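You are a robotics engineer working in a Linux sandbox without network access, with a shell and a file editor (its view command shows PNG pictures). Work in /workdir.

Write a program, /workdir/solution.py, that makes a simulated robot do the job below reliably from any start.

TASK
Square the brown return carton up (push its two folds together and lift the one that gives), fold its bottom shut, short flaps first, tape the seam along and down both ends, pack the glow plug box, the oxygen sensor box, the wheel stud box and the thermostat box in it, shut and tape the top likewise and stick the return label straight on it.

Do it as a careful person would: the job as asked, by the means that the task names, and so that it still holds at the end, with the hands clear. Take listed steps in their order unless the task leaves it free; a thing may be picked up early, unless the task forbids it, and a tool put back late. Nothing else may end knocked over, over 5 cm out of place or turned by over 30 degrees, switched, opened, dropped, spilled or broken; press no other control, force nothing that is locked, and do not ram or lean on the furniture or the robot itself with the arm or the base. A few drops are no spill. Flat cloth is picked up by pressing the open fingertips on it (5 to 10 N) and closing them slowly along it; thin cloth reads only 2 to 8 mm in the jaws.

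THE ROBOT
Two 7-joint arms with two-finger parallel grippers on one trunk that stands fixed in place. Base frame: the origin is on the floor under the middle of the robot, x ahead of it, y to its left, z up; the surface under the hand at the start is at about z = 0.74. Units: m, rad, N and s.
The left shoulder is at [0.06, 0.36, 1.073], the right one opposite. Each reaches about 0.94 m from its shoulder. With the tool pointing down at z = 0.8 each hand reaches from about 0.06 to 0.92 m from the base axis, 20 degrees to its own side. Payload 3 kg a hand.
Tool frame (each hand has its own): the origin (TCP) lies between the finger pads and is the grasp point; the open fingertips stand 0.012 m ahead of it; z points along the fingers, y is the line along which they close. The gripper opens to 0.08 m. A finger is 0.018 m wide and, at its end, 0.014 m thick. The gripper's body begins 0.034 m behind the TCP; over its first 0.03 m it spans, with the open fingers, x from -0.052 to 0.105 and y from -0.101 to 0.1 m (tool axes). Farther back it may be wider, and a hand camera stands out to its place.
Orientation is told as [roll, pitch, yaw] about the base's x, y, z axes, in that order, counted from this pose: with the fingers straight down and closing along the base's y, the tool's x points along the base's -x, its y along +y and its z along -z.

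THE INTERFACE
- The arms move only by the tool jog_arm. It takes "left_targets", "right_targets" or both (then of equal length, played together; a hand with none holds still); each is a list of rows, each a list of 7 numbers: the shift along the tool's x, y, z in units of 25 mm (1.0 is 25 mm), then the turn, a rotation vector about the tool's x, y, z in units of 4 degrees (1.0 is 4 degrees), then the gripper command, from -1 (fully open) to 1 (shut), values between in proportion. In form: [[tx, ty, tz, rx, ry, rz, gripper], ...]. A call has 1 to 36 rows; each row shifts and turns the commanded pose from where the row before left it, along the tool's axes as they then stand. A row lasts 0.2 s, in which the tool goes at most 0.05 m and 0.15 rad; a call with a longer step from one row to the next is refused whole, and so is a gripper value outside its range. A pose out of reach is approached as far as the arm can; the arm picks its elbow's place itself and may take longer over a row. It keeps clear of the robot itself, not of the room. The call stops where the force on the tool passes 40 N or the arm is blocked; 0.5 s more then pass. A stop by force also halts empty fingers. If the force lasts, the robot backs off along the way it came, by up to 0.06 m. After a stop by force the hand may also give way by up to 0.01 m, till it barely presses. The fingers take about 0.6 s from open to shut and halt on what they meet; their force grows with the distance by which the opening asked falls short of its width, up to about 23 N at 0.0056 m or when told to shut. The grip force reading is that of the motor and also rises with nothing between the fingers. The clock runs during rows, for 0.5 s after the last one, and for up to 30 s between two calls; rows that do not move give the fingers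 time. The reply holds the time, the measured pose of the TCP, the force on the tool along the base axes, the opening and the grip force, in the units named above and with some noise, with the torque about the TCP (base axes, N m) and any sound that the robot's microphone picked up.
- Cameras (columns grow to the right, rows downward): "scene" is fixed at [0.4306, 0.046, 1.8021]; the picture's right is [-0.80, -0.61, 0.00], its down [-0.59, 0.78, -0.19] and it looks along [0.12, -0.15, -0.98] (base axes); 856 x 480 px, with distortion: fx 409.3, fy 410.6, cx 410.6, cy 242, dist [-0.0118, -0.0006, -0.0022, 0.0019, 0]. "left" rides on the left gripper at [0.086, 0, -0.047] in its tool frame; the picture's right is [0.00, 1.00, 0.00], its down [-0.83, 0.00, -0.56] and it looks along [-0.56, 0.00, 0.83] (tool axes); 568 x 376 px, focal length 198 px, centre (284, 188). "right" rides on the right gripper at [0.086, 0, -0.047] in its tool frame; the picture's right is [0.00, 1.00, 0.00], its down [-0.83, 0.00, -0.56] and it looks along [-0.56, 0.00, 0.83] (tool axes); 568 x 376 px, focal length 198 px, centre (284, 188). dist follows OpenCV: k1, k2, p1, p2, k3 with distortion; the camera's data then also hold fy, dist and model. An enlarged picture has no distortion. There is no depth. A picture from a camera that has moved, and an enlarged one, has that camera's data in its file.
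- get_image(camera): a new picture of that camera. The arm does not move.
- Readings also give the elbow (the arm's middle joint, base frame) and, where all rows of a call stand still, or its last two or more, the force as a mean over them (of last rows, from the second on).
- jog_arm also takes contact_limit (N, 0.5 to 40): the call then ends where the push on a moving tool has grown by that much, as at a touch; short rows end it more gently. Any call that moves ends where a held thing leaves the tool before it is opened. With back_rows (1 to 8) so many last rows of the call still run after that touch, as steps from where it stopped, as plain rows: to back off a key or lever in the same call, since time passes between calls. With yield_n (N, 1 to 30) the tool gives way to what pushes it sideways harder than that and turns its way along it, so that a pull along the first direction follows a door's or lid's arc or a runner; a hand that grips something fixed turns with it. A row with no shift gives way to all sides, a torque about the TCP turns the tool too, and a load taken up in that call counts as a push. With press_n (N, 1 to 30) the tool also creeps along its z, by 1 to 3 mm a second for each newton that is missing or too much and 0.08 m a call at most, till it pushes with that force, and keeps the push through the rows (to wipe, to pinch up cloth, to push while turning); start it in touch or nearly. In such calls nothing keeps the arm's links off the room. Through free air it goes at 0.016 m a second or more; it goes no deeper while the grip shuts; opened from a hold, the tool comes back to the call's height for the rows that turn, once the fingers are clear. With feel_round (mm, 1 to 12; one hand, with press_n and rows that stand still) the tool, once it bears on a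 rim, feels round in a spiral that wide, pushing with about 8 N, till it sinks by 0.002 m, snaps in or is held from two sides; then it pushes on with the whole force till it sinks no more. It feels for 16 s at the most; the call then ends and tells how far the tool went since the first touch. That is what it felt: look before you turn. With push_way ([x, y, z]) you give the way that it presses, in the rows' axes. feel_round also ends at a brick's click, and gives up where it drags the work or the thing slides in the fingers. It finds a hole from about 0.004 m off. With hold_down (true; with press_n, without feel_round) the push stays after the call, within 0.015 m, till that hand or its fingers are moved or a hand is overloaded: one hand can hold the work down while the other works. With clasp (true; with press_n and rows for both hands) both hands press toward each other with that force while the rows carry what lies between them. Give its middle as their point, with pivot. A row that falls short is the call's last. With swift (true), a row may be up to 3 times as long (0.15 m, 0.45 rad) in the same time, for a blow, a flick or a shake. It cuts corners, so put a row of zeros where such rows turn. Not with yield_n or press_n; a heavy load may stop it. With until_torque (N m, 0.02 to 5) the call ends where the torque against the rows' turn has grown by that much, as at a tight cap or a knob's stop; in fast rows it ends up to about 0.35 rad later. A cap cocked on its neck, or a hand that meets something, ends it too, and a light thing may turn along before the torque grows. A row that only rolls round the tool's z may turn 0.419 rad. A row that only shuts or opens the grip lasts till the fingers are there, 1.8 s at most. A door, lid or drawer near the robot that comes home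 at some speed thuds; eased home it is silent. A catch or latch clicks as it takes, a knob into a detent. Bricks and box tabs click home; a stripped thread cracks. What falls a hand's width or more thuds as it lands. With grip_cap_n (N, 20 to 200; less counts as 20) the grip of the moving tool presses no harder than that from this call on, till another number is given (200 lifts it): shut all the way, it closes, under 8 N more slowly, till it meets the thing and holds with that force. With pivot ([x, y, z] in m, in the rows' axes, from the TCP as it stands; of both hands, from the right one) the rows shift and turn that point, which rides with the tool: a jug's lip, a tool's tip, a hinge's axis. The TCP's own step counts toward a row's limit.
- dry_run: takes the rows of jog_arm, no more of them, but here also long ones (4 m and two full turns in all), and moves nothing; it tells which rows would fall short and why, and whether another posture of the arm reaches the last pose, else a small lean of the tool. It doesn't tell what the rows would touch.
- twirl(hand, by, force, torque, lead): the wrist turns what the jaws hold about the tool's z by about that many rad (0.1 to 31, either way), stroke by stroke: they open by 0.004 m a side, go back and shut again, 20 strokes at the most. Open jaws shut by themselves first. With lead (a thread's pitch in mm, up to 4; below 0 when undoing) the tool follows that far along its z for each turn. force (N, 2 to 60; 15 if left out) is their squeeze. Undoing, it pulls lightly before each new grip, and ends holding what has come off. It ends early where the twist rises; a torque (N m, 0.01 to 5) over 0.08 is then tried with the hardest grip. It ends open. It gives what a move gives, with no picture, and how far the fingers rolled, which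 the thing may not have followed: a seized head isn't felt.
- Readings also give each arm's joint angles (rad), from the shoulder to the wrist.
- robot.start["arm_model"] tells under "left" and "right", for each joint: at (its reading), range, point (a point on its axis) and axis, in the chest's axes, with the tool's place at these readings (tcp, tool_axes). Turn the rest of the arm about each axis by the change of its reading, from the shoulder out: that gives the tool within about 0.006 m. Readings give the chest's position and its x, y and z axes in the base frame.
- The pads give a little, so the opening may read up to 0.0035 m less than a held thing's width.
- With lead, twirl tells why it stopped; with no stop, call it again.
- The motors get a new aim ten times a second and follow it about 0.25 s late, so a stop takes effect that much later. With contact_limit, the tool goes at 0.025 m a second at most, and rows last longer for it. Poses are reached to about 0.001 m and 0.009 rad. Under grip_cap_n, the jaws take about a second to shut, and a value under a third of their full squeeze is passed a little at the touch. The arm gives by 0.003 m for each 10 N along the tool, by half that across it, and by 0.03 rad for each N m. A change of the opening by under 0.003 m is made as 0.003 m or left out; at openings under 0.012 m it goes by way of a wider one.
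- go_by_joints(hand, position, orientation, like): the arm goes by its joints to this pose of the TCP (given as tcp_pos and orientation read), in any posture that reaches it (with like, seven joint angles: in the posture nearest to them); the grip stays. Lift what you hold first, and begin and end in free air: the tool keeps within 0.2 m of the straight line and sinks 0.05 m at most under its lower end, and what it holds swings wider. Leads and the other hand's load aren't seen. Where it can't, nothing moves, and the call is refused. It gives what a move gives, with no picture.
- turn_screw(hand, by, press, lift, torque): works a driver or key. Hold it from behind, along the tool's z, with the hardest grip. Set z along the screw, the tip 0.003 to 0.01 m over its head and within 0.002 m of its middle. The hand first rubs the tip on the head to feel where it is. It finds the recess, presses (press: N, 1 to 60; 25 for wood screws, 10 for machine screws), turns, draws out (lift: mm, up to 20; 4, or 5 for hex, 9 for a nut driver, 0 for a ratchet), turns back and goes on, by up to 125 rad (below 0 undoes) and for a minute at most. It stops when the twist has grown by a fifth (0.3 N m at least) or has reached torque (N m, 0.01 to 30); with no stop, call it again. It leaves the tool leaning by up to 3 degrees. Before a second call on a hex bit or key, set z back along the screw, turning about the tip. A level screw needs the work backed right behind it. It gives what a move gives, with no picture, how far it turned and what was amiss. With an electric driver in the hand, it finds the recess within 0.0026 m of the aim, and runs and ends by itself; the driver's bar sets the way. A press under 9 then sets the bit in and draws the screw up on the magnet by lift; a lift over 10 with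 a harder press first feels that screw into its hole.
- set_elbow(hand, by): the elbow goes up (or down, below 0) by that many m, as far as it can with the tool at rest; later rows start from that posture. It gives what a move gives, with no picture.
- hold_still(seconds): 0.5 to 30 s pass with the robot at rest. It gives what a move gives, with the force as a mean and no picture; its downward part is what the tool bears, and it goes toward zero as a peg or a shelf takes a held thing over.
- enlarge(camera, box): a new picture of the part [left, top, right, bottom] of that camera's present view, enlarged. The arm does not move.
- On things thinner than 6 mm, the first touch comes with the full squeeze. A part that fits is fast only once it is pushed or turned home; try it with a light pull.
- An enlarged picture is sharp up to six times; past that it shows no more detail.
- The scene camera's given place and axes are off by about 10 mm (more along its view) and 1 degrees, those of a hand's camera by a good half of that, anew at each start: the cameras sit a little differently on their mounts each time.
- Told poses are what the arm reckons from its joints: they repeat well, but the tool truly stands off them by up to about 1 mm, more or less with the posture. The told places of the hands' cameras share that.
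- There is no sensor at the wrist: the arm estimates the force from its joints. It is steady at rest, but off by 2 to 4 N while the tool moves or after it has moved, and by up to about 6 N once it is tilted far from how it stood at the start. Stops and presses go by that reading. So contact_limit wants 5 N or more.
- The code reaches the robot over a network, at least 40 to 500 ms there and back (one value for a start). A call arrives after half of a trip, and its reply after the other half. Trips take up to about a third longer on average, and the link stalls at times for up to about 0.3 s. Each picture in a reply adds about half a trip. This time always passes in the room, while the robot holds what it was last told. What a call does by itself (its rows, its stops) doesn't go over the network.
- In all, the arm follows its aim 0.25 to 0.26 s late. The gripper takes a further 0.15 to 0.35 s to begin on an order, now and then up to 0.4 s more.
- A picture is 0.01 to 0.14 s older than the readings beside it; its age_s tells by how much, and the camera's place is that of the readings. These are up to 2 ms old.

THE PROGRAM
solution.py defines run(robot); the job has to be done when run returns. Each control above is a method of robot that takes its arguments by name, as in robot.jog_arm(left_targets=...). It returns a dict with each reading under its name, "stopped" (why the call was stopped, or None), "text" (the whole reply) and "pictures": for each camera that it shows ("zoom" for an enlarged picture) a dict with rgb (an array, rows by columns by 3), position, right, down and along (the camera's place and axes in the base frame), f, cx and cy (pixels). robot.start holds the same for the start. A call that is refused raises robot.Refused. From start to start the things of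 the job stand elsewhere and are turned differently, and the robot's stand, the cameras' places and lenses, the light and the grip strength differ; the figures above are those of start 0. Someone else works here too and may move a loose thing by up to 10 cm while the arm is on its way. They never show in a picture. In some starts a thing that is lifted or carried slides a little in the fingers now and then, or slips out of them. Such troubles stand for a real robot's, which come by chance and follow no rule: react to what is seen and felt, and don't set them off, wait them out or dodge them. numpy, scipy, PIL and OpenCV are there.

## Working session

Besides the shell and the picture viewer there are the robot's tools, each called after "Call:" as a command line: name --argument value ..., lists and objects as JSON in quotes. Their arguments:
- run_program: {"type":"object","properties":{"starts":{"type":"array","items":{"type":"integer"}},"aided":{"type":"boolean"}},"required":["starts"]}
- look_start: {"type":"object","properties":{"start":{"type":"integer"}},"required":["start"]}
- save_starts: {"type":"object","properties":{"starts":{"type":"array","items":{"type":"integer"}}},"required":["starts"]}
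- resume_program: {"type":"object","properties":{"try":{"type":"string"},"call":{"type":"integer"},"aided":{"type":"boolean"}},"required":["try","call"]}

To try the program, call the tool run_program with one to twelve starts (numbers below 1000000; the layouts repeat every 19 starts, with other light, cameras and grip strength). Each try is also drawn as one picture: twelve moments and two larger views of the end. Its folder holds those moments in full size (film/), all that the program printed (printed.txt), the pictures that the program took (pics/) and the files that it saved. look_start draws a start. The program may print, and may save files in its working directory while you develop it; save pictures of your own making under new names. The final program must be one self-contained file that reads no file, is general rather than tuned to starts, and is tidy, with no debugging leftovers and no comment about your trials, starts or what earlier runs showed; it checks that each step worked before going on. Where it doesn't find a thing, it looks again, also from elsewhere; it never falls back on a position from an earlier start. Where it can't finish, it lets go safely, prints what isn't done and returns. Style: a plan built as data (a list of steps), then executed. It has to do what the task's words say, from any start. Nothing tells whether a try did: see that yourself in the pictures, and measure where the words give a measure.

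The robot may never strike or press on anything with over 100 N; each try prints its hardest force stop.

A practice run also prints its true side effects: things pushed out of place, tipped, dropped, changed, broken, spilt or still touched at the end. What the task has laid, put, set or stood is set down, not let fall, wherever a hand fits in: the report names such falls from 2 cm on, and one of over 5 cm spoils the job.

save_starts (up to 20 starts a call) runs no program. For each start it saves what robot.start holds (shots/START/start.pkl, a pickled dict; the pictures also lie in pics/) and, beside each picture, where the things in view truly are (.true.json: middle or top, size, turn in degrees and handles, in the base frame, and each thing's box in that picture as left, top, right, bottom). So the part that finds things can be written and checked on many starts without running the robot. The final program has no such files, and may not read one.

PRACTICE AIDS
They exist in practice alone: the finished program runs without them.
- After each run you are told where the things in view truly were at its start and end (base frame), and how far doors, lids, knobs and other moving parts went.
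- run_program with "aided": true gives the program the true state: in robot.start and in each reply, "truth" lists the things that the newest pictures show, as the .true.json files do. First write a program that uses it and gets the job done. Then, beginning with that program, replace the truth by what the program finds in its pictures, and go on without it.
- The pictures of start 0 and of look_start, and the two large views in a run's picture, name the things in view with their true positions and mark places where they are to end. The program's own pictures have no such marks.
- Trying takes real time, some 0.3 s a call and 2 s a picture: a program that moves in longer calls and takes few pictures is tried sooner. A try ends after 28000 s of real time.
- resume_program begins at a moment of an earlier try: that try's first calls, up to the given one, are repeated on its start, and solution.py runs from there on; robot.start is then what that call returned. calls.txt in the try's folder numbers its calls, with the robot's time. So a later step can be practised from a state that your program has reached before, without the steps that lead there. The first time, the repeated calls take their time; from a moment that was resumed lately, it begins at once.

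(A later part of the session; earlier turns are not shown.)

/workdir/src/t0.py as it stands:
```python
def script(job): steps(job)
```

```bash
cd /workdir; ls; ls src dev off; wc -l src/*.py solution.py; cat dev/LL; cat src/B; ls runs 2>/dev/null | tail -5; ls | tail
```

```text
dev
off
pics
runs
shots
solution.py
src
start0
view
dev:
L
LL
M
P
R
aik.py
base0.py
e1.py
e10.py
e11.py
e12.py
e13.py
e14.py
e15.py
e2.py
e3.py
e3b.py
e4.py
e5.py
e6.py
e7.py
e8.py
e9.py
fold.py
gun.py
kin.py
layouts.py
mont.py
ortho.py
s1.py
sq.py
sub.py
tum.py

off:
a1.py
a2.py
a3.py
a4.py
a5.py
a6.py
a7.py
arm2.py
c1.py
c2.py
c3.py
cal087.pkl
h1.py
h2.py
h3.py
layouts.pkl
lib.py
m1.py
m2.py
p1.py
p2.py
q1.py
q2.py
q3.py
v1.py
v2.py
v3.py
v4.py

src:
B
R
a_core.py
b_1poses.py
b_2room.py
b_3sight.py
b_4finders.py
c_1survey.py
c_2layout.py
c_3carton.py
c_4things.py
c_9plan.py
old
t0.py
t1.py
t2.py
t3.py
t4.py
tr.py
z_dev.py
   282 src/a_core.py
   176 src/b_1poses.py
    48 src/b_2room.py
   162 src/b_3sight.py
   175 src/b_4finders.py
   161 src/c_1survey.py
   168 src/c_2layout.py
   232 src/c_3carton.py
   239 src/c_4things.py
    85 src/c_9plan.py
     1 src/t0.py
     3 src/t1.py
    32 src/t2.py
    16 src/t3.py
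    20 src/t4.py
     4 src/tr.py
   106 src/z_dev.py
  1835 solution.py
  3745 total
#!/bin/bash
# logs of the newest batch: LL [tail lines] [start]
n=$(ls runs | tail -1 | cut -c1-3); 
for d in /workdir/runs/${n}_start${2:-*}; do echo "##### $(basename $d)"; sed 's/ @@.*//; s/RESUME/@/' $d/log.txt | grep -vE "^ +(File|\^|~)|^    [a-z]" | tail -${1:-200} | cut -c1-220; done
#!/bin/bash
# build: B [dev script ...]
cd /workdir/src; cat a_core.py b_*.py c_*.py z_dev.py "$@" > ../solution.py; python3 -c "import ast;ast.parse(open('/workdir/solution.py').read())"
088_start71
088_start72
089_start8
090_start8
091_start8
dev
off
pics
runs
shots
solution.py
src
start0
view
```

```bash
cd /workdir/src; ./B t0.py; cat a_core.py b_1poses.py b_2room.py
```

```text
from collections import namedtuple
from itertools import combinations, product

import cv2
import numpy as np
from scipy.optimize import least_squares, minimize
from scipy.spatial.transform import Rotation

# ---------------------------------------------------------------- geometry

D = np.pi / 180
TABLE = 0.74
EX, EY, UP = np.eye(3)
DOWN = np.diag([-1.0, 1.0, -1.0])
SIDE = {'left': 1, 'right': -1}
TIP = 0.012
OPEN = 0.08


class Trouble(Exception):
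    """A step could not be done."""


def turn(vector):
    return Rotation.from_rotvec(vector).as_matrix()


def rotvec(matrix):
    return Rotation.from_matrix(matrix).as_rotvec()


def axes(z, y):
    """The tool axes with the fingers along z, closing as nearly along y as they can."""
    z = np.array(z, float) / np.linalg.norm(z)
    y = y - z * (y @ z)
    y = y / np.linalg.norm(y)
    return np.column_stack([np.cross(y, z), y, z])


def upright(yaw=0.0, pitch=0.0):
    """A hand that points down, turned by yaw; a positive pitch raises its camera. In degrees."""
    return turn(UP * yaw * D) @ turn(EY * pitch * D) @ DOWN


def wrap(angle, period=360.0):
    return (angle + period / 2) % period - period / 2


class Pose:
    """A place and axes of the TCP, with the opening that is wanted there (None keeps it)."""

    def __init__(self, p, R, gap=None):
        self.p, self.R, self.gap = np.array(p, float), R, gap

    def moved(self, by):
        return Pose(self.p + by, self.R, self.gap)

    def raised(self, by):
        return self.moved(UP * by)

    def at_height(self, z):
        return self.raised(TABLE + z - self.p[2])

    def opened(self, gap):
        return Pose(self.p, self.R, gap)


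class Frame:
    """A spot on the table with a heading in degrees; z counts from the table top."""

    def __init__(self, xy, yaw):
        self.o, self.yaw, self.R = np.array([xy[0], xy[1], TABLE]), yaw, turn(UP * yaw * D)

    def at(self, x, y, z=0.0):
        return self.o + self.R @ [x, y, z]

    def place(self, points):
        return points @ self.R.T + self.o

    def local(self, points):
        return (points - self.o) @ self.R

    def shifted(self, x, y, yaw=0.0):
        return Frame(self.at(x, y), self.yaw + yaw)

    def toward(self, other, share):
        return Frame(self.o + (other.o - self.o) * share, self.yaw + wrap(other.yaw - self.yaw) * share)

    def pose(self, p, R, gap=None):
        return Pose(self.at(*p), self.R @ R, gap)

    def tips(self, p, R, gap=None):
        """The pose that has the middle of the fingertips at p."""
        return self.pose(np.array(p) - R[:, 2] * TIP, R, gap)


# ---------------------------------------------------------------- the arms

SHOULDER = {hand: np.array([0.06, 0.36 * side, 1.073]) for hand, side in SIDE.items()}
READY = {hand: Pose([0.54, 0.44 * side, 1.08], upright(), OPEN) for hand, side in SIDE.items()}
PARK = {hand: Pose([0.31, 0.54 * side, 1.09], upright(), OPEN) for hand, side in SIDE.items()}


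def bearing(hand, p):
    """The direction of p from the shoulder, in degrees."""
    d = p - SHOULDER[hand]
    return np.arctan2(d[1], d[0]) / D


def lean_and_yaw(hand, pose):
    """A pose's lean off straight down, and its yaw within the turn that the wrist has."""
    lean = np.cross(-UP, pose.R[:, 2])
    lean *= np.arccos(np.clip(-pose.R[2, 2], -1, 1)) / (np.linalg.norm(lean) + 1e-12)
    flat = turn(-lean) @ pose.R @ DOWN
    middle = bearing(hand, pose.p) - 45 * SIDE[hand]
    return lean, middle + wrap(np.arctan2(flat[1, 0], flat[0, 0]) / D - middle)


def wrist_room(hand, pose):
    """About how many degrees the last joint is from its stops at this pose."""
    return 164 - abs(lean_and_yaw(hand, pose)[1] - bearing(hand, pose.p) + 45 * SIDE[hand])


def reach_room(hand, pose):
    """About how far the pose is inside the arm's reach."""
    d = pose.p - pose.R[:, 2] * 0.207 - SHOULDER[hand]
    along = d @ pose.R[:, 2]
    return 0.719 - np.hypot(along, np.sqrt(max(0.0, d @ d - along ** 2)) - 0.088)


def within_reach(hand, pose):
    """The pose, drawn toward the shoulder if the arm would be stretched."""
    inward = (SHOULDER[hand] - pose.p) * [1, 1, 0]
    return pose.moved(inward / np.linalg.norm(inward) * 1.2 * max(0.0, 0.015 - reach_room(hand, pose)))


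class Arms:
    """Moves the hands through poses and keeps track of what they were last told."""

    def __init__(self, robot):
        self.robot, self.model = robot, robot.start['arm_model']
        self.now = robot.hold_still(seconds=0.5)
        self.aim = {hand: self.pose(hand).opened(0.0 if self.now[hand + '_gripper_force'] > 5 else self.gap(hand)) for hand in SIDE}
        self.heard = ''

    def pose(self, hand):
        return Pose(self.now[hand + '_tcp_pos'], Rotation.from_euler('xyz', self.now[hand + '_orientation']).as_matrix() @ DOWN)

    def force(self, hand):
        return np.array(self.now[hand + '_wrist_force'])

    def gap(self, hand):
        return self.now[hand + '_finger_gap']

    def holds(self, hand):
        return self.gap(hand) > 0.0015 and self.now[hand + '_gripper_force'] > 8

    def joints(self, hand):
        return np.array(self.now[hand + '_joint angles'])

    def wait(self, seconds):
        self.now = self.robot.hold_still(seconds=seconds)

    def resync(self, *hands):
        self.aim.update({hand: self.pose(hand).opened(self.aim[hand].gap) for hand in hands or SIDE})

    def rows(self, ways, step, swing):
        """The rows that take the hands through their ways together, and the aims at the end."""
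        rows, aims = {hand: [] for hand in ways}, {hand: self.aim[hand] for hand in ways}
        for goals in zip(*ways.values()):
            legs = {hand: (goal.p - aims[hand].p, rotvec(aims[hand].R.T @ goal.R)) for hand, goal in zip(ways, goals)}
            count = max(1, *(int(np.ceil(max(np.linalg.norm(d) / step, np.linalg.norm(r) / swing))) for d, r in legs.values()))
            for hand, goal in zip(ways, goals):
                (d, r), start = legs[hand], aims[hand]
                gap = start.gap if goal.gap is None else goal.gap
                for k in range(count):
                    shift = (start.R @ turn(r * k / count)).T @ d / count
                    rows[hand].append([*map(float, shift / 0.025), *map(float, r / count / (4 * D)), float(np.clip(1 - gap / 0.04, -1, 1))])
                aims[hand] = goal.opened(gap)
        return rows, aims

    def reaches(self, **ways):
        rows, _ = self.rows(ways, 1.0, 2.0)
        try:
            return 'every row is in reach' in self.robot.dry_run(**{hand + '_targets': r for hand, r in rows.items()})['text']
        except self.robot.Refused:
            return False

    def move(self, left=None, right=None, step=0.035, swing=0.12, must=True, **options):
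        """Goes through the poses; tells whether it got there, or with must raises where it did not."""
        ways = {hand: way if isinstance(way, list) else [way] for hand, way in (('left', left), ('right', right)) if way}
        rows, aims = self.rows(ways, step, swing)
        self.heard = ''
        for first in range(0, len(next(iter(rows.values()))), 36):
            self.now = self.robot.jog_arm(**{hand + '_targets': r[first:first + 36] for hand, r in rows.items()}, **options)
            lines = self.now['text'].split('\n')
            self.heard += ' '.join(line[6:] for line in lines if line.startswith('heard:'))
            why = self.now['stopped'] or next((line for line in lines if 'out of reach' in line), None)
            if why:
                for hand, r in rows.items():
                    self.aim[hand] = self.aim[hand].opened((1 - r[min(first + 35, len(r) - 1)][6]) * 0.04)
                self.resync()
                if must:
                    raise Trouble('a move was cut short: ' + why)
                return False
        self.aim.update(aims)
        return True

    def arc(self, hand, goal, height):
        """Poses that lead up, over at the height and down to the goal, turning the way the wrist can."""
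        start = self.aim[hand]
        top = max(TABLE + height, min(start.p[2], goal.p[2]))
        ends = [within_reach(hand, pose.raised(max(0.0, top - pose.p[2]))) for pose in (start, goal)]
        (lean0, yaw0), (lean1, yaw1) = (lean_and_yaw(hand, pose) for pose in ends)
        way = [ends[0].opened(None)]
        for k in np.linspace(0, 1, 5)[1:]:
            R = turn(lean0 + (lean1 - lean0) * k) @ upright(yaw0 + (yaw1 - yaw0) * k)
            way.append(Pose(ends[0].p + (ends[1].p - ends[0].p) * k, R, goal.gap))
        return way + [goal]

    def swing_to(self, hand, goal, like=None):
        """Goes by the joints, into the given posture or else into one with the elbow up; tells whether there was a way."""
        if like is None:
            side, heading = -SIDE[hand], bearing(hand, goal.p)
            like = [side * heading * D, 0.3, 0.0, 2.0, 0.0, 0.85, side * (heading - lean_and_yaw(hand, goal)[1]) * D]
        angles = Rotation.from_matrix(goal.R @ DOWN).as_euler('xyz')
        try:
            self.now = self.robot.go_by_joints(hand=hand, position=goal.p.tolist(), orientation=angles.tolist(), like=list(map(float, like)))
        except self.robot.Refused:
            return False
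        if self.now['stopped']:
            self.resync()
            raise Trouble('a swing was cut short: ' + self.now['stopped'])
        self.aim[hand] = goal.opened(self.aim[hand].gap)
        return True

    def axes_at(self, hand, angles):
        model, R = self.model[hand], np.eye(3)
        for axis, zero, angle in zip(model['axis'], model['at'], angles):
            R = R @ turn(axis / np.linalg.norm(axis) * (angle - zero))
        _, y, z = np.array(model['tool_axes'])
        return R @ axes(z, y)

    def take_posture(self, hand, angles, place, halvings=2):
        """Goes by the joints to a place, with about these joint angles, in shorter swings if a long one is refused."""
        if not self.swing_to(hand, Pose(place, self.axes_at(hand, angles)), angles):
            if not halvings:
                raise Trouble(f'the {hand} arm finds no way into its posture')
            self.take_posture(hand, (self.joints(hand) + angles) / 2, (self.aim[hand].p + place) / 2, halvings - 1)
            self.take_posture(hand, angles, place, halvings - 1)

    def travel(self, height, left=None, right=None, step=0.045):
        """Takes one hand or both to their goals, crossing at no less than the height."""
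        ways = {hand: self.arc(hand, goal, height) for hand, goal in (('left', left), ('right', right)) if goal}
        if self.reaches(**ways):
            self.move(**ways, step=step, swing=0.14)
        elif left and right:
            self.travel(height, left=left, step=step)
            self.travel(height, right=right, step=step)
        else:
            (hand, way), = ways.items()
            log('   by joints', hand)
            self.move(**{hand: way[0].raised(0.05)}, step=step, must=False)
            if not self.swing_to(hand, way[-2].raised(0.05)):
                raise Trouble(f'the {hand} hand finds no way to its goal')
            self.move(**{hand: way[-2:]}, step=step)
        astray = {hand: way[-1] for hand, way in ways.items() if np.linalg.norm(self.pose(hand).p - way[-1].p) > 0.008}
        if astray:
            log('   astray', {h: np.round((self.pose(h).p - p.p) * 1000) for h, p in astray.items()})
            self.resync(*astray)
            self.move(**astray, step=0.01)

    def raise_elbow(self, hand):
        self.now = self.robot.set_elbow(hand=hand, by=0.3)

    def straighten(self, *hands, gap=OPEN):
        """Brings the arms to where they wait, in their plain posture with the elbow up."""
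        self.travel(0.33, **{hand: READY[hand].opened(gap) for hand in hands})
        for hand in hands:
            if np.abs(self.joints(hand)[[2, 4]]).max() > 0.6:
                self.raise_elbow(hand)
                self.swing_to(hand, READY[hand])
# ---------------------------------------------------------------- the things and the hand poses for them

LENGTH, WIDTH, FLAP = 0.124, 0.089, 0.086
MIDDLE_TO_FLAP_END, MIDDLE_TO_SHUT = 0.136, 0.052
RIM = {'bottom': 0.1865, 'top': 0.103}
FLOOR, LID = 0.004, 0.106
SHIFT, LONG_PITCH = 0.10, -22
CARRYING = {'left': 0.26, 'right': 0.38}
BOXES = {'glow plug box': (0.100, 0.042, 0.028), 'oxygen sensor box': (0.090, 0.050, 0.045),
         'wheel stud box': (0.050, 0.060, 0.040), 'thermostat box': (0.056, 0.056, 0.050)}
LEFT_ROW, MIDDLE_ROW, RIGHT_ROW = (0.061, 30), (0.003, 0), (-0.062, -25)
Berth = namedtuple('Berth', 'pitch off_centre x rows')
BERTHS = {'glow plug box': Berth(22, 0.0, 0.008, (LEFT_ROW, RIGHT_ROW)),
          'oxygen sensor box': Berth(9, 0.0, -0.006, (RIGHT_ROW, LEFT_ROW, MIDDLE_ROW)),
          'wheel stud box': Berth(12, 0.014, -0.009, (MIDDLE_ROW, LEFT_ROW, RIGHT_ROW)),
          'thermostat box': Berth(22, -0.016, 0.029, (MIDDLE_ROW, LEFT_ROW, RIGHT_ROW))}
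PUSHING = ((2, 0.015), (3, 0.015), (4, 0.015), (6, 0.012), (8, 0.009), (12, 0.006), (16, 0.004))
LIFTING = ((22, 0.003), (30, 0.002), (40, 0.001), (50, 0), (60, 0), (70, 0), (80, 0), (88, 0, 0.01), (95, 0, 0.012))
GENTLE, FIRM, TAPE_FORCE = 20, 200, 9
ANY_GRASP = ((0, 0.0), (20, 0.0), (0, 0.01), (0, -0.01), (15, 0.0, 16), (15, 0.0, -16))
SPLAY = {'short': dict(left=85, right=85), 'long': dict(left=100, right=78)}
GUN_PARTS = ((0.036, 0.009, (0.108, 0.066, 0.058)), (0.036, 0.009, (0.066, 0.108, 0.058)),
             (-0.088, -0.017, (0.13, 0.03, 0.045)), (0.115, -0.04, (0.08, 0.05, 0.056)))
ROLLER, HANDLE, ROLLER_RADIUS = np.array([0.1415, -0.0505, 0.0]), np.array([-0.050, -0.017, -0.002]), 0.012
CAMERA, SIGHT = np.array([0.086, 0.0, -0.047]), 22
PINNING = ((0.04, 0.05, -150), (0.06, 0.05, -150), (0.04, 0.04, -179), (0.065, 0.06, -179))
GUN_GRASP = upright(0, -20)
WAY_TO_TAPING = [[-0.2, 0.0, 0.0, 2.0, 0.0, 1.15, -0.2], [-1.03, -0.09, 0.95, 2.09, -0.62, 1.24, -0.65],
                 [-1.8, -0.2, 1.83, 2.19, -1.2, 1.3, -1.11], [-1.83, 1.15, 1.49, 2.23, -1.85, -0.02, -2.02]]


def sin(degrees):
    return np.sin(degrees * D)


def cos(degrees):
    return np.cos(degrees * D)


def edge_pose(blank, hand, y, z, lean):
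    """Shut fingers across the blank's length, their inner edge at (y, z), leaning outward."""
    R = upright(-90 * SIDE[hand], -lean)
    return blank.tips(np.array([0, y, z]) + R[:, 0] * 0.009, R, 0.0)


def sliding_pose(blank, hand, z, lean):
    """Shut fingers on the flat carton; to reach farther the left hand leans toward its shoulder."""
    if hand == 'left' and lean:
        return blank.tips([-0.03, 0.06, z + 0.009 * sin(lean)], upright(135, lean), 0.0)
    return blank.tips([0, -0.1 + 0.1 * SIDE[hand], z], upright(-90 * SIDE[hand], 2), 0.0)


def squaring_poses(blank, angle, squeeze=0.0, below=0.008):
    """Both hands at the folds when the end walls have risen by the angle."""
    shift = -SHIFT * np.clip((angle - 20) / 60, 0, 1)
    lean, z = np.interp(angle, [55, 75], [2, 8]), np.interp(angle, [55, 70], [0.0033, 0.007])
    block = np.array([0.040 * cos(lean) - 0.058 * sin(lean), z + 0.058 * cos(lean) + 0.040 * sin(lean)])
    give = max(0, block[0] + 0.004 / sin(angle) - (block[1] - 0.004) / np.tan(angle * D)) if angle > 30 else 0
    left = edge_pose(blank, 'left', 0.121 + give - squeeze + shift, z, lean)
    right = edge_pose(blank, 'right', -0.122 - 0.17 * cos(angle) - 0.002 * sin(angle) + squeeze + shift,
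                      0.004 + 0.17 * sin(angle) - below, np.interp(angle, [70, 95], [0, 10]))
    return left, right


def hook_pose(blank, angle, press):
    """The right hand on the risen fold: fingertips on the end wall, the gripper's body on the top wall."""
    lean = min(angle - 105, 20)
    rise = min(0.058 * cos(lean) - 0.022 * sin(lean), 0.058 * cos(lean) - 0.043 * sin(lean))
    z = 0.008 + 0.17 * sin(angle) - rise - press
    return edge_pose(blank, 'right', -0.12 - 0.004 / sin(angle) - (z - 0.004) / np.tan(angle * D) - SHIFT, z, -lean)


def clasp_pose(hand, off):
    """Fingertips on an end wall of the standing carton, or off it by so much, from the carton's middle."""
    side, lean = SIDE[hand], 86
    R = turn(EY * -35 * D) @ axes([0, -side * sin(lean), -cos(lean)], side * EX)
    return Pose([-0.055, side * (LENGTH + off), 0.015] - R[:, 2] * TIP, R, 0.03)


def pinch_pose(gap, back=0.0):
    """The left hand on the left short flap of the lying carton, or back from it by so much, from the carton's middle."""
    return Pose([-0.125 - back, LENGTH - 0.002, 0.012], upright(180, 70), gap)


def rolled_pose(carton, middle, roll, pose):
    """Where a pose on the carton gets to when the carton's middle is at that height and it has rolled away from the robot."""
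    R = turn(EY * roll * D)
    return carton.pose(UP * middle + R @ pose.p, R @ pose.R, pose.gap)


def flap_pose(carton, hand, kind, rim, angle, radius, lean, gap=OPEN, face=1, along=0.0, pitch=0.0):
    """The hand's inner finger on a flap at this angle (0 upright, 90 shut), on its outer face or (face -1) its inner."""
    side = SIDE[hand]
    out = side * EY if kind == 'short' else -side * EX
    hinge = out * (LENGTH - 0.002) + UP * (rim - 0.0035) if kind == 'short' else out * (WIDTH - 0.002) + UP * rim + EY * along
    up, normal = UP * cos(angle) - out * sin(angle), face * (out * cos(angle) + UP * sin(angle))
    across = out * cos(lean) - UP * sin(lean)
    R = axes(-UP * cos(lean) - out * sin(lean), across * (side if kind == 'short' else -1)) @ turn(EY * pitch * D)
    finger = hinge + up * radius + normal * (0.002 + 0.007 * abs(normal @ across) + 0.009 * abs(normal @ R[:, 0]))
    overhang = (FLAP - radius) * max(0.0, sin(-angle - lean)) * (face > 0)
    return carton.tips(finger + across * (gap / 2 + 0.007 + overhang), R, gap)


def folding_pose(carton, hand, kind, rim, angle, aside=-0.009):
    """A hand that folds a flap in; it leans outward to get under one that is bent out."""
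    radius = np.interp(angle, [0, 90, 130], [0.057, 0.044, 0.036])
    stretch = np.interp(carton.o[0], [0.57, 0.65], [0, 1])
    under, over = (18, 29) if kind == 'short' else (27, 29 + 13 * stretch) if hand == 'left' else (12 - 9 * stretch, 29 - 13 * stretch)
    lean = np.interp(angle, [-30, 50], [under if rim == RIM['top'] else 5, over])
    return flap_pose(carton, hand, kind, rim, angle, radius, lean, np.interp(angle, [-30, 0], [0.0, OPEN]),
                     along=aside * SIDE[hand], pitch=LONG_PITCH * (kind == 'long'))


def keeper_pose(carton, z):
    """The left hand with its body across both short top flaps at that height, and its shut fingers between them."""
    return carton.pose([-0.056, 0, z - 0.034], upright(0, -3), 0.0)


def splay_pose(carton, hand, kind, angle):
    return flap_pose(carton, hand, kind, RIM['top'], angle, 0.062, np.interp(angle, [-50, 0], [0, 12]),
                     np.interp(angle, [-60, -20], [0.036, OPEN]), face=-1, along=-0.009 * SIDE[hand], pitch=LONG_PITCH * (kind == 'long'))


def seam_pose(carton, z, y=0.08, lean=35):
    """An open hand with one fingertip on each side of the seam, leaning to the left or, below 0, to the right."""
    return carton.tips([0, y, z + 0.009 * sin(abs(lean))], upright(90 if lean < 0 else -90, -abs(lean)), OPEN)


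def pinning_way(carton, rim, x, y, yaw):
    """The left hand's way over the right arm and down onto the shut carton."""
    spots = (0, 0.5, 0.25, -90), (x, 0.16, 0.22, yaw), (x, y, 0.15, yaw), (x, y, 0.07, yaw)
    way = [within_reach('left', carton.tips([x, y, rim + z], upright(yaw), OPEN)) for x, y, z, yaw in spots]
    return way + [carton.tips([x, y, rim], upright(yaw), OPEN)]


def gun_pose(carton, y, z, tilt):
    """The right hand when the gun's roller is at (y, z) over the seam and its handle tilts to the left."""
    head, side = -(cos(tilt) * UP + sin(tilt) * EY), sin(tilt) * UP - cos(tilt) * EY
    G = np.column_stack([head, side, np.cross(head, side)])
    return carton.pose(np.array([0, y, z]) + G @ (HANDLE - ROLLER), G @ GUN_GRASP, 0.0)


def box_grasps(box, pitch, off_centre, roll=0):
    """The ways to take a box from above, with the opening to come in with."""
    length, width, height = box.size
    R = turn(EX * roll * D) @ upright(0, pitch)
    return [box.frame.shifted(0, 0, yaw).pose([-off_centre, 0, height - 0.001], R, min(OPEN, across + 0.02))
            for yaw, across in ((0, width), (90, length), (180, width), (270, length)) if across < 0.07]


def inside_pose(carton, x, y, z, pitch, roll=0.0, gap=None):
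    """The left hand in the open carton, its camera on the far side; a positive roll raises its left end."""
    return carton.pose([x, y, z], turn(EX * roll * D) @ upright(180, pitch), gap)


def label_pose(label, x, z, gap, tilt=40):
    """Fingers that close in the upright plane of the label's length, their tips at (x, z)."""
    return label.tips([x, 0, z], axes([cos(tilt), 0, -sin(tilt)], UP), gap)


def dab_pose(label, x, y, z, gap=0.0):
    """The right hand's fingertips on a spot of the label, leaning away from the hand that holds it."""
    return label.tips([x, y, z + 0.009 * sin(22)], upright(180, -22), gap)


def lookout_pose(hand, spot, height, yaw=0, steepest=15):
    """The open hand with its camera at that height and the spot well in view, from as nearly above as the arm reaches."""
    for pitch in range(steepest, -25, -5):
        R = upright(yaw, pitch)
        sight = R @ [-sin(SIGHT), 0, cos(SIGHT)]
        pose = Pose(spot + sight * (TABLE + height - spot[2]) / sight[2] - R @ CAMERA, R, OPEN)
        if reach_room(hand, pose) > 0.04:
            break
    return within_reach(hand, pose.moved(EX * max(0.0, 0.36 - pose.p[0])))


# ---------------------------------------------------------------- room for the hands

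def lattice(xs, ys, zs):
    return np.stack(np.meshgrid(xs, ys, zs), -1).reshape(-1, 3)


PALM = np.vstack([lattice([-0.022, 0.022], np.linspace(-0.101, 0.101, 11), [-0.034, -0.06, -0.09]),
                  lattice([-0.056, -0.04], [-0.03, 0, 0.03], [-0.046, -0.085]),
                  lattice([0.045, 0.072, 0.09, 0.111], [-0.022, 0, 0.022], [-0.049, -0.086]),
                  lattice([-0.045, 0, 0.045], [-0.045, 0, 0.045], [-0.12, -0.16, -0.2])])


def hand_points(pose):
    """Points on the outside of a hand."""
    half = pose.gap / 2
    fingers = [lattice([-0.009, 0.009], [-half - thick, half + thick], [z]) for z, thick in ((TIP, 0.014), (-0.008, 0.018), (-0.025, 0.026))]
    return np.vstack([PALM] + fingers) @ pose.R.T + pose.p


class Block:
    """Something box-shaped that stands on the table, perhaps leaning along its x by so much for each metre of height."""

    def __init__(self, frame, size, lean=0.0):
        self.frame, self.size, self.lean = frame, np.array(size, float), lean

    def distance(self, points):
        """How far the nearest of the points is from it; below 0 when one is inside."""
        local = self.frame.local(points)
        out = np.abs(local - local[:, 2:] * self.lean * EX) - self.size * [0.5, 0.5, 1]
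        return (np.linalg.norm(np.maximum(out, 0), axis=1) + np.minimum(out.max(axis=1), 0)).min()

    def corners(self):
        return self.frame.place(lattice([-0.5, 0.5], [-0.5, 0.5], [0, 1]) * self.size)

    def outline(self):
        """Points round its foot."""
        points = lattice(np.linspace(-0.5, 0.5, 9), np.linspace(-0.5, 0.5, 9), [0])
        return self.frame.place(points[np.abs(points).max(axis=1) > 0.49] * self.size)

    def gap_to(self, other):
        return min(self.distance(other.outline()), other.distance(self.outline()))


def clearance(poses, blocks):
    """The least room that the hand has at any of the poses."""
    points = np.vstack([hand_points(pose) for pose in poses])
    return min((block.distance(points) for block in blocks), default=1.0)
```

Call:
run_program --starts '[73,74,75,77,82,84,86,90,91,92,76,81]' --aided true

```text
start 73: the program ran to its end; ended at 910 s after 517 calls; force stops 0; side effects: pr carton back bottom is still touched; pr carton front bottom is still touched; pr gun is still touched; picture: runs/092_start73/film.png
truly, at the start (base frame, m): brown return carton middle [0.597, -0.182, 0.742], turned -89.0 degrees; glow plug box middle [0.622, 0.156, 0.754], turned -122.0 degrees; brown return carton inside top [0.552, -0.183, 0.828], turned -89.0 degrees; oxygen sensor box middle [0.657, 0.015, 0.762], turned -176.0 degrees; wheel stud box middle [0.697, 0.277, 0.76], turned -57.0 degrees; thermostat box middle [0.534, 0.049, 0.765], turned 1.0 degrees; return label middle [0.771, 0.076, 0.815], turned -74.0 degrees; brown return carton front bottom flap middle [0.503, -0.184, 0.742], turned to 0.0 degrees (shut 90.0, open 0.0); brown return carton back bottom flap middle [0.507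, -0.353, 0.752], turned to 0.0 degrees (shut 90.0, open 0.0); brown return carton left bottom flap middle [0.506, -0.148, 0.749], turned to 0.0 degrees (shut 90.0, open 0.0); brown return carton back wall middle [0.6, -0.352, 0.752], turned to 178.0 degrees (shut 90.0, open 0.0); brown return carton left wall middle [0.596, -0.147, 0.749], turned to 2.0 degrees (shut 90.0, open 0.0); brown return carton front top flap middle [0.691, -0.18, 0.742], turned to 0.0 degrees (shut 90.0, open 0.0); brown return carton back top flap middle [0.694, -0.35, 0.752], turned to 0.0 degrees (shut 90.0, open 0.0); brown return carton left top flap middle [0.686, -0.145, 0.749], turned to 0.0 degrees (shut 90.0, open 0.0)
truly, at the end (base frame, m): brown return carton middle [0.494, -0.222, 0.876], turned -81.0 degrees; glow plug box middle [0.635, 0.158, 0.754], turned -77.0 degrees; brown return carton inside top [0.579, -0.208, 0.921], turned -81.0 degrees; oxygen sensor box middle [0.573, 0.278, 0.762], turned -176.0 degrees; wheel stud box middle [0.697, 0.277, 0.76], turned -57.0 degrees; thermostat box middle [0.514, 0.18, 0.765], turned 0.0 degrees; return label middle [0.771, 0.076, 0.815], turned -74.0 degrees; brown return carton left wall middle [0.561, -0.091, 0.876], turned to 87.7 degrees (shut 90.0, open 0.0); red tape gun middle [0.642, -0.561, 0.977], turned 34.0 degrees; brown return carton front bottom flap middle [0.536, -0.215, 0.927], turned to 90.3 degrees (shut 90.0, open 0.0); brown return carton back bottom flap middle [0.624, -0.208, 0.927], turned to 90.3 degrees (shut 90.0, open 0.0); brown return carton back wall middle [0.666, -0.201, 0.876], turned to 92.2 degrees (shut 90.0, open 0.0); brown return carton left top flap middle [0.561, -0.091, 0.787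], turned to -0.1 degrees (shut 90.0, open 0.0); brown return carton right bottom flap middle [0.594, -0.289, 0.923], turned to 90.0 degrees (shut 90.0, open 0.0); brown return carton front top flap middle [0.494, -0.222, 0.783], turned to 0.7 degrees (shut 90.0, open 0.0); brown return carton back top flap middle [0.666, -0.201, 0.783], turned to 0.5 degrees (shut 90.0, open 0.0)
truly, parts that move: brown return carton front bottom flap turns from 90 (shut) to 0 (open) degrees: 0 at the start, 0 to 90.3 on the way, 90.3 at the end; brown return carton back bottom flap turns from 90 (shut) to 0 (open) degrees: 0 at the start, 0 to 90.3 on the way, 90.3 at the end; brown return carton left bottom flap turns from 90 (shut) to 0 (open) degrees: 0 at the start, -0.9 to 147.9 on the way, 89.7 at the end; brown return carton back wall turns from 90 (shut) to 0 (open) degrees: 178 at the start, 45.7 to 178 on the way, 92.2 at the end; brown return carton left wall turns from 90 (shut) to 0 (open) degrees: 2 at the start, 2 to 134.3 on the way, 87.7 at the end; brown return carton front top flap turns from 90 (shut) to 0 (open) degrees: 0 at the start, -2.1 to 1.3 on the way, 0.7 at the end; brown return carton back top flap turns from 90 (shut) to 0 (open) degrees: 0 at the start, -0.2 to 4 on the way, 0.5 at the end; brown return carton left top flap turns from 90 (shut) to 0 (open) degrees: 0 at the start, -0.1 to 0 on the way, -0.1 at the end

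start 74: the program ran to its end; ended at 752 s after 439 calls; force stops 0; side effects: pr carton back bottom is still touched; pr carton front bottom is still touched; pr gun is still touched; picture: runs/092_start74/film.png
truly, at the start (base frame, m): brown return carton middle [0.579, -0.255, 0.742], turned -66.0 degrees; glow plug box middle [0.691, 0.201, 0.754], turned 16.0 degrees; brown return carton inside top [0.538, -0.273, 0.828], turned -66.0 degrees; oxygen sensor box middle [0.645, -0.014, 0.762], turned 30.0 degrees; wheel stud box middle [0.555, 0.102, 0.76], turned -56.0 degrees; thermostat box middle [0.699, 0.107, 0.765], turned 90.0 degrees; return label middle [0.823, 0.013, 0.815], turned -105.0 degrees; brown return carton front bottom flap middle [0.493, -0.293, 0.742], turned to 0.0 degrees (shut 90.0, open 0.0); brown return carton left bottom flap middle [0.482, -0.26, 0.749], turned to 0.0 degrees (shut 90.0, open 0.0); brown return carton back bottom flap middle [0.563, -0.448, 0.752], turned to 0.0 degrees (shut 90.0, open 0.0); brown return carton left wall middle [0.564, -0.223, 0.749], turned to 2.0 degrees (shut 90.0, open 0.0); brown return carton back wall middle [0.649, -0.409, 0.752], turned to 178.0 degrees (shut 90.0, open 0.0); brown return carton left top flap middle [0.646, -0.185, 0.749], turned to 0.0 degrees (shut 90.0, open 0.0); brown return carton front top flap middle [0.664, -0.216, 0.742], turned to 0.0 degrees (shut 90.0, open 0.0); brown return carton back top flap middle [0.734, -0.371, 0.752], turned to 0.0 degrees (shut 90.0, open 0.0); label feeder middle [0.848, 0.007, 0.777], turned -105.0 degrees
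truly, at the end (base frame, m): brown return carton middle [0.501, -0.207, 0.876], turned -80.0 degrees; glow plug box middle [0.691, 0.201, 0.754], turned 16.0 degrees; brown return carton inside top [0.587, -0.192, 0.921], turned -80.0 degrees; oxygen sensor box middle [0.549, 0.199, 0.762], turned 29.0 degrees; wheel stud box middle [0.555, 0.102, 0.76], turned -56.0 degrees; thermostat box middle [0.699, 0.107, 0.765], turned 90.0 degrees; return label middle [0.823, 0.013, 0.815], turned -105.0 degrees; brown return carton left bottom flap middle [0.572, -0.118, 0.923], turned to 90.0 degrees (shut 90.0, open 0.0); brown return carton left wall middle [0.566, -0.075, 0.876], turned to 87.7 degrees (shut 90.0, open 0.0); red tape gun middle [0.642, -0.545, 0.977], turned 33.0 degrees; brown return carton front bottom flap middle [0.544, -0.2, 0.927], turned to 90.3 degrees (shut 90.0, open 0.0); brown return carton back bottom flap middle [0.631, -0.191, 0.927], turned to 90.3 degrees (shut 90.0, open 0.0); brown return carton back wall middle [0.673, -0.183, 0.876], turned to 92.3 degrees (shut 90.0, open 0.0); brown return carton left top flap middle [0.566, -0.075, 0.787], turned to -0.1 degrees (shut 90.0, open 0.0); brown return carton right bottom flap middle [0.603, -0.273, 0.923], turned to 90.0 degrees (shut 90.0, open 0.0); brown return carton front top flap middle [0.502, -0.207, 0.783], turned to 0.9 degrees (shut 90.0, open 0.0)
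truly, parts that move: brown return carton front bottom flap turns from 90 (shut) to 0 (open) degrees: 0 at the start, 0 to 90.3 on the way, 90.3 at the end; brown return carton left bottom flap turns from 90 (shut) to 0 (open) degrees: 0 at the start, -1.1 to 143.7 on the way, 90 at the end; brown return carton back bottom flap turns from 90 (shut) to 0 (open) degrees: 0 at the start, 0 to 90.3 on the way, 90.3 at the end; brown return carton left wall turns from 90 (shut) to 0 (open) degrees: 2 at the start, 2 to 134.5 on the way, 87.7 at the end; brown return carton back wall turns from 90 (shut) to 0 (open) degrees: 178 at the start, 45.5 to 178 on the way, 92.3 at the end; brown return carton left top flap turns from 90 (shut) to 0 (open) degrees: 0 at the start, -0.1 to 0 on the way, -0.1 at the end; brown return carton front top flap turns from 90 (shut) to 0 (open) degrees: 0 at the start, 0 to 1.4 on the way, 0.9 at the end; brown return carton back top flap turns from 90 (shut) to 0 (open) degrees: 0 at the start, 0 to 1.5 on the way, 0.3 at the end

start 75: the program ran to its end; ended at 767 s after 496 calls; force stops 0; side effects: none; picture: runs/092_start75/film.png
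truly, at the start (base frame, m): brown return carton middle [0.715, -0.202, 0.742], turned -88.0 degrees; glow plug box middle [0.56, -0.023, 0.754], turned 100.0 degrees; brown return carton inside top [0.671, -0.203, 0.828], turned -88.0 degrees; oxygen sensor box middle [0.707, 0.001, 0.762], turned -104.0 degrees; wheel stud box middle [0.623, 0.236, 0.76], turned -153.0 degrees; thermostat box middle [0.721, 0.183, 0.765], turned -163.0 degrees; return label middle [0.829, 0.089, 0.815], turned -117.0 degrees; brown return carton front bottom flap middle [0.622, -0.204, 0.742], turned to 0.0 degrees (shut 90.0, open 0.0); brown return carton left bottom flap middle [0.625, -0.169, 0.749], turned to 0.0 degrees (shut 90.0, open 0.0); brown return carton back bottom flap middle [0.626, -0.374, 0.752], turned to 0.0 degrees (shut 90.0, open 0.0); brown return carton left wall middle [0.714, -0.167, 0.749], turned to 2.0 degrees (shut 90.0, open 0.0); brown return carton back wall middle [0.72, -0.372, 0.752], turned to 178.0 degrees (shut 90.0, open 0.0); label feeder middle [0.852, 0.077, 0.777], turned -117.0 degrees; brown return carton left top flap middle [0.804, -0.164, 0.749], turned to 0.0 degrees (shut 90.0, open 0.0); brown return carton front top flap middle [0.809, -0.199, 0.742], turned to 0.0 degrees (shut 90.0, open 0.0)
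truly, at the end (base frame, m): brown return carton middle [0.548, -0.174, 0.876], turned -81.0 degrees; glow plug box middle [0.56, 0.161, 0.754], turned 99.0 degrees; oxygen sensor box middle [0.839, 0.241, 0.762], turned -104.0 degrees; wheel stud box middle [0.623, 0.236, 0.76], turned -153.0 degrees; thermostat box middle [0.721, 0.183, 0.765], turned -163.0 degrees; return label middle [0.829, 0.089, 0.815], turned -117.0 degrees
truly, parts that move: brown return carton front bottom flap turns from 90 (shut) to 0 (open) degrees: 0 at the start, 0 to 90.3 on the way, 52.8 at the end; brown return carton left bottom flap turns from 90 (shut) to 0 (open) degrees: 0 at the start, -1.1 to 147.5 on the way, 89.5 at the end; brown return carton back bottom flap turns from 90 (shut) to 0 (open) degrees: 0 at the start, 0 to 90.3 on the way, 51.9 at the end; brown return carton left wall turns from 90 (shut) to 0 (open) degrees: 2 at the start, 2 to 134.2 on the way, 87.7 at the end; brown return carton back wall turns from 90 (shut) to 0 (open) degrees: 178 at the start, 45.8 to 178 on the way, 92.3 at the end; brown return carton left top flap turns from 90 (shut) to 0 (open) degrees: 0 at the start, -0.1 to 0 on the way, -0.1 at the end; brown return carton front top flap turns from 90 (shut) to 0 (open) degrees: 0 at the start, -0.2 to 1.7 on the way, 1 at the end; brown return carton back top flap turns from 90 (shut) to 0 (open) degrees: 0 at the start, 0 to 1.6 on the way, 0.6 at the end

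start 77: the program ran to its end; ended at 1492 s after 840 calls; force stops 0; side effects: pr carton back top is still touched; pr carton front top is still touched; pr gun is still touched; picture: runs/092_start77/film.png
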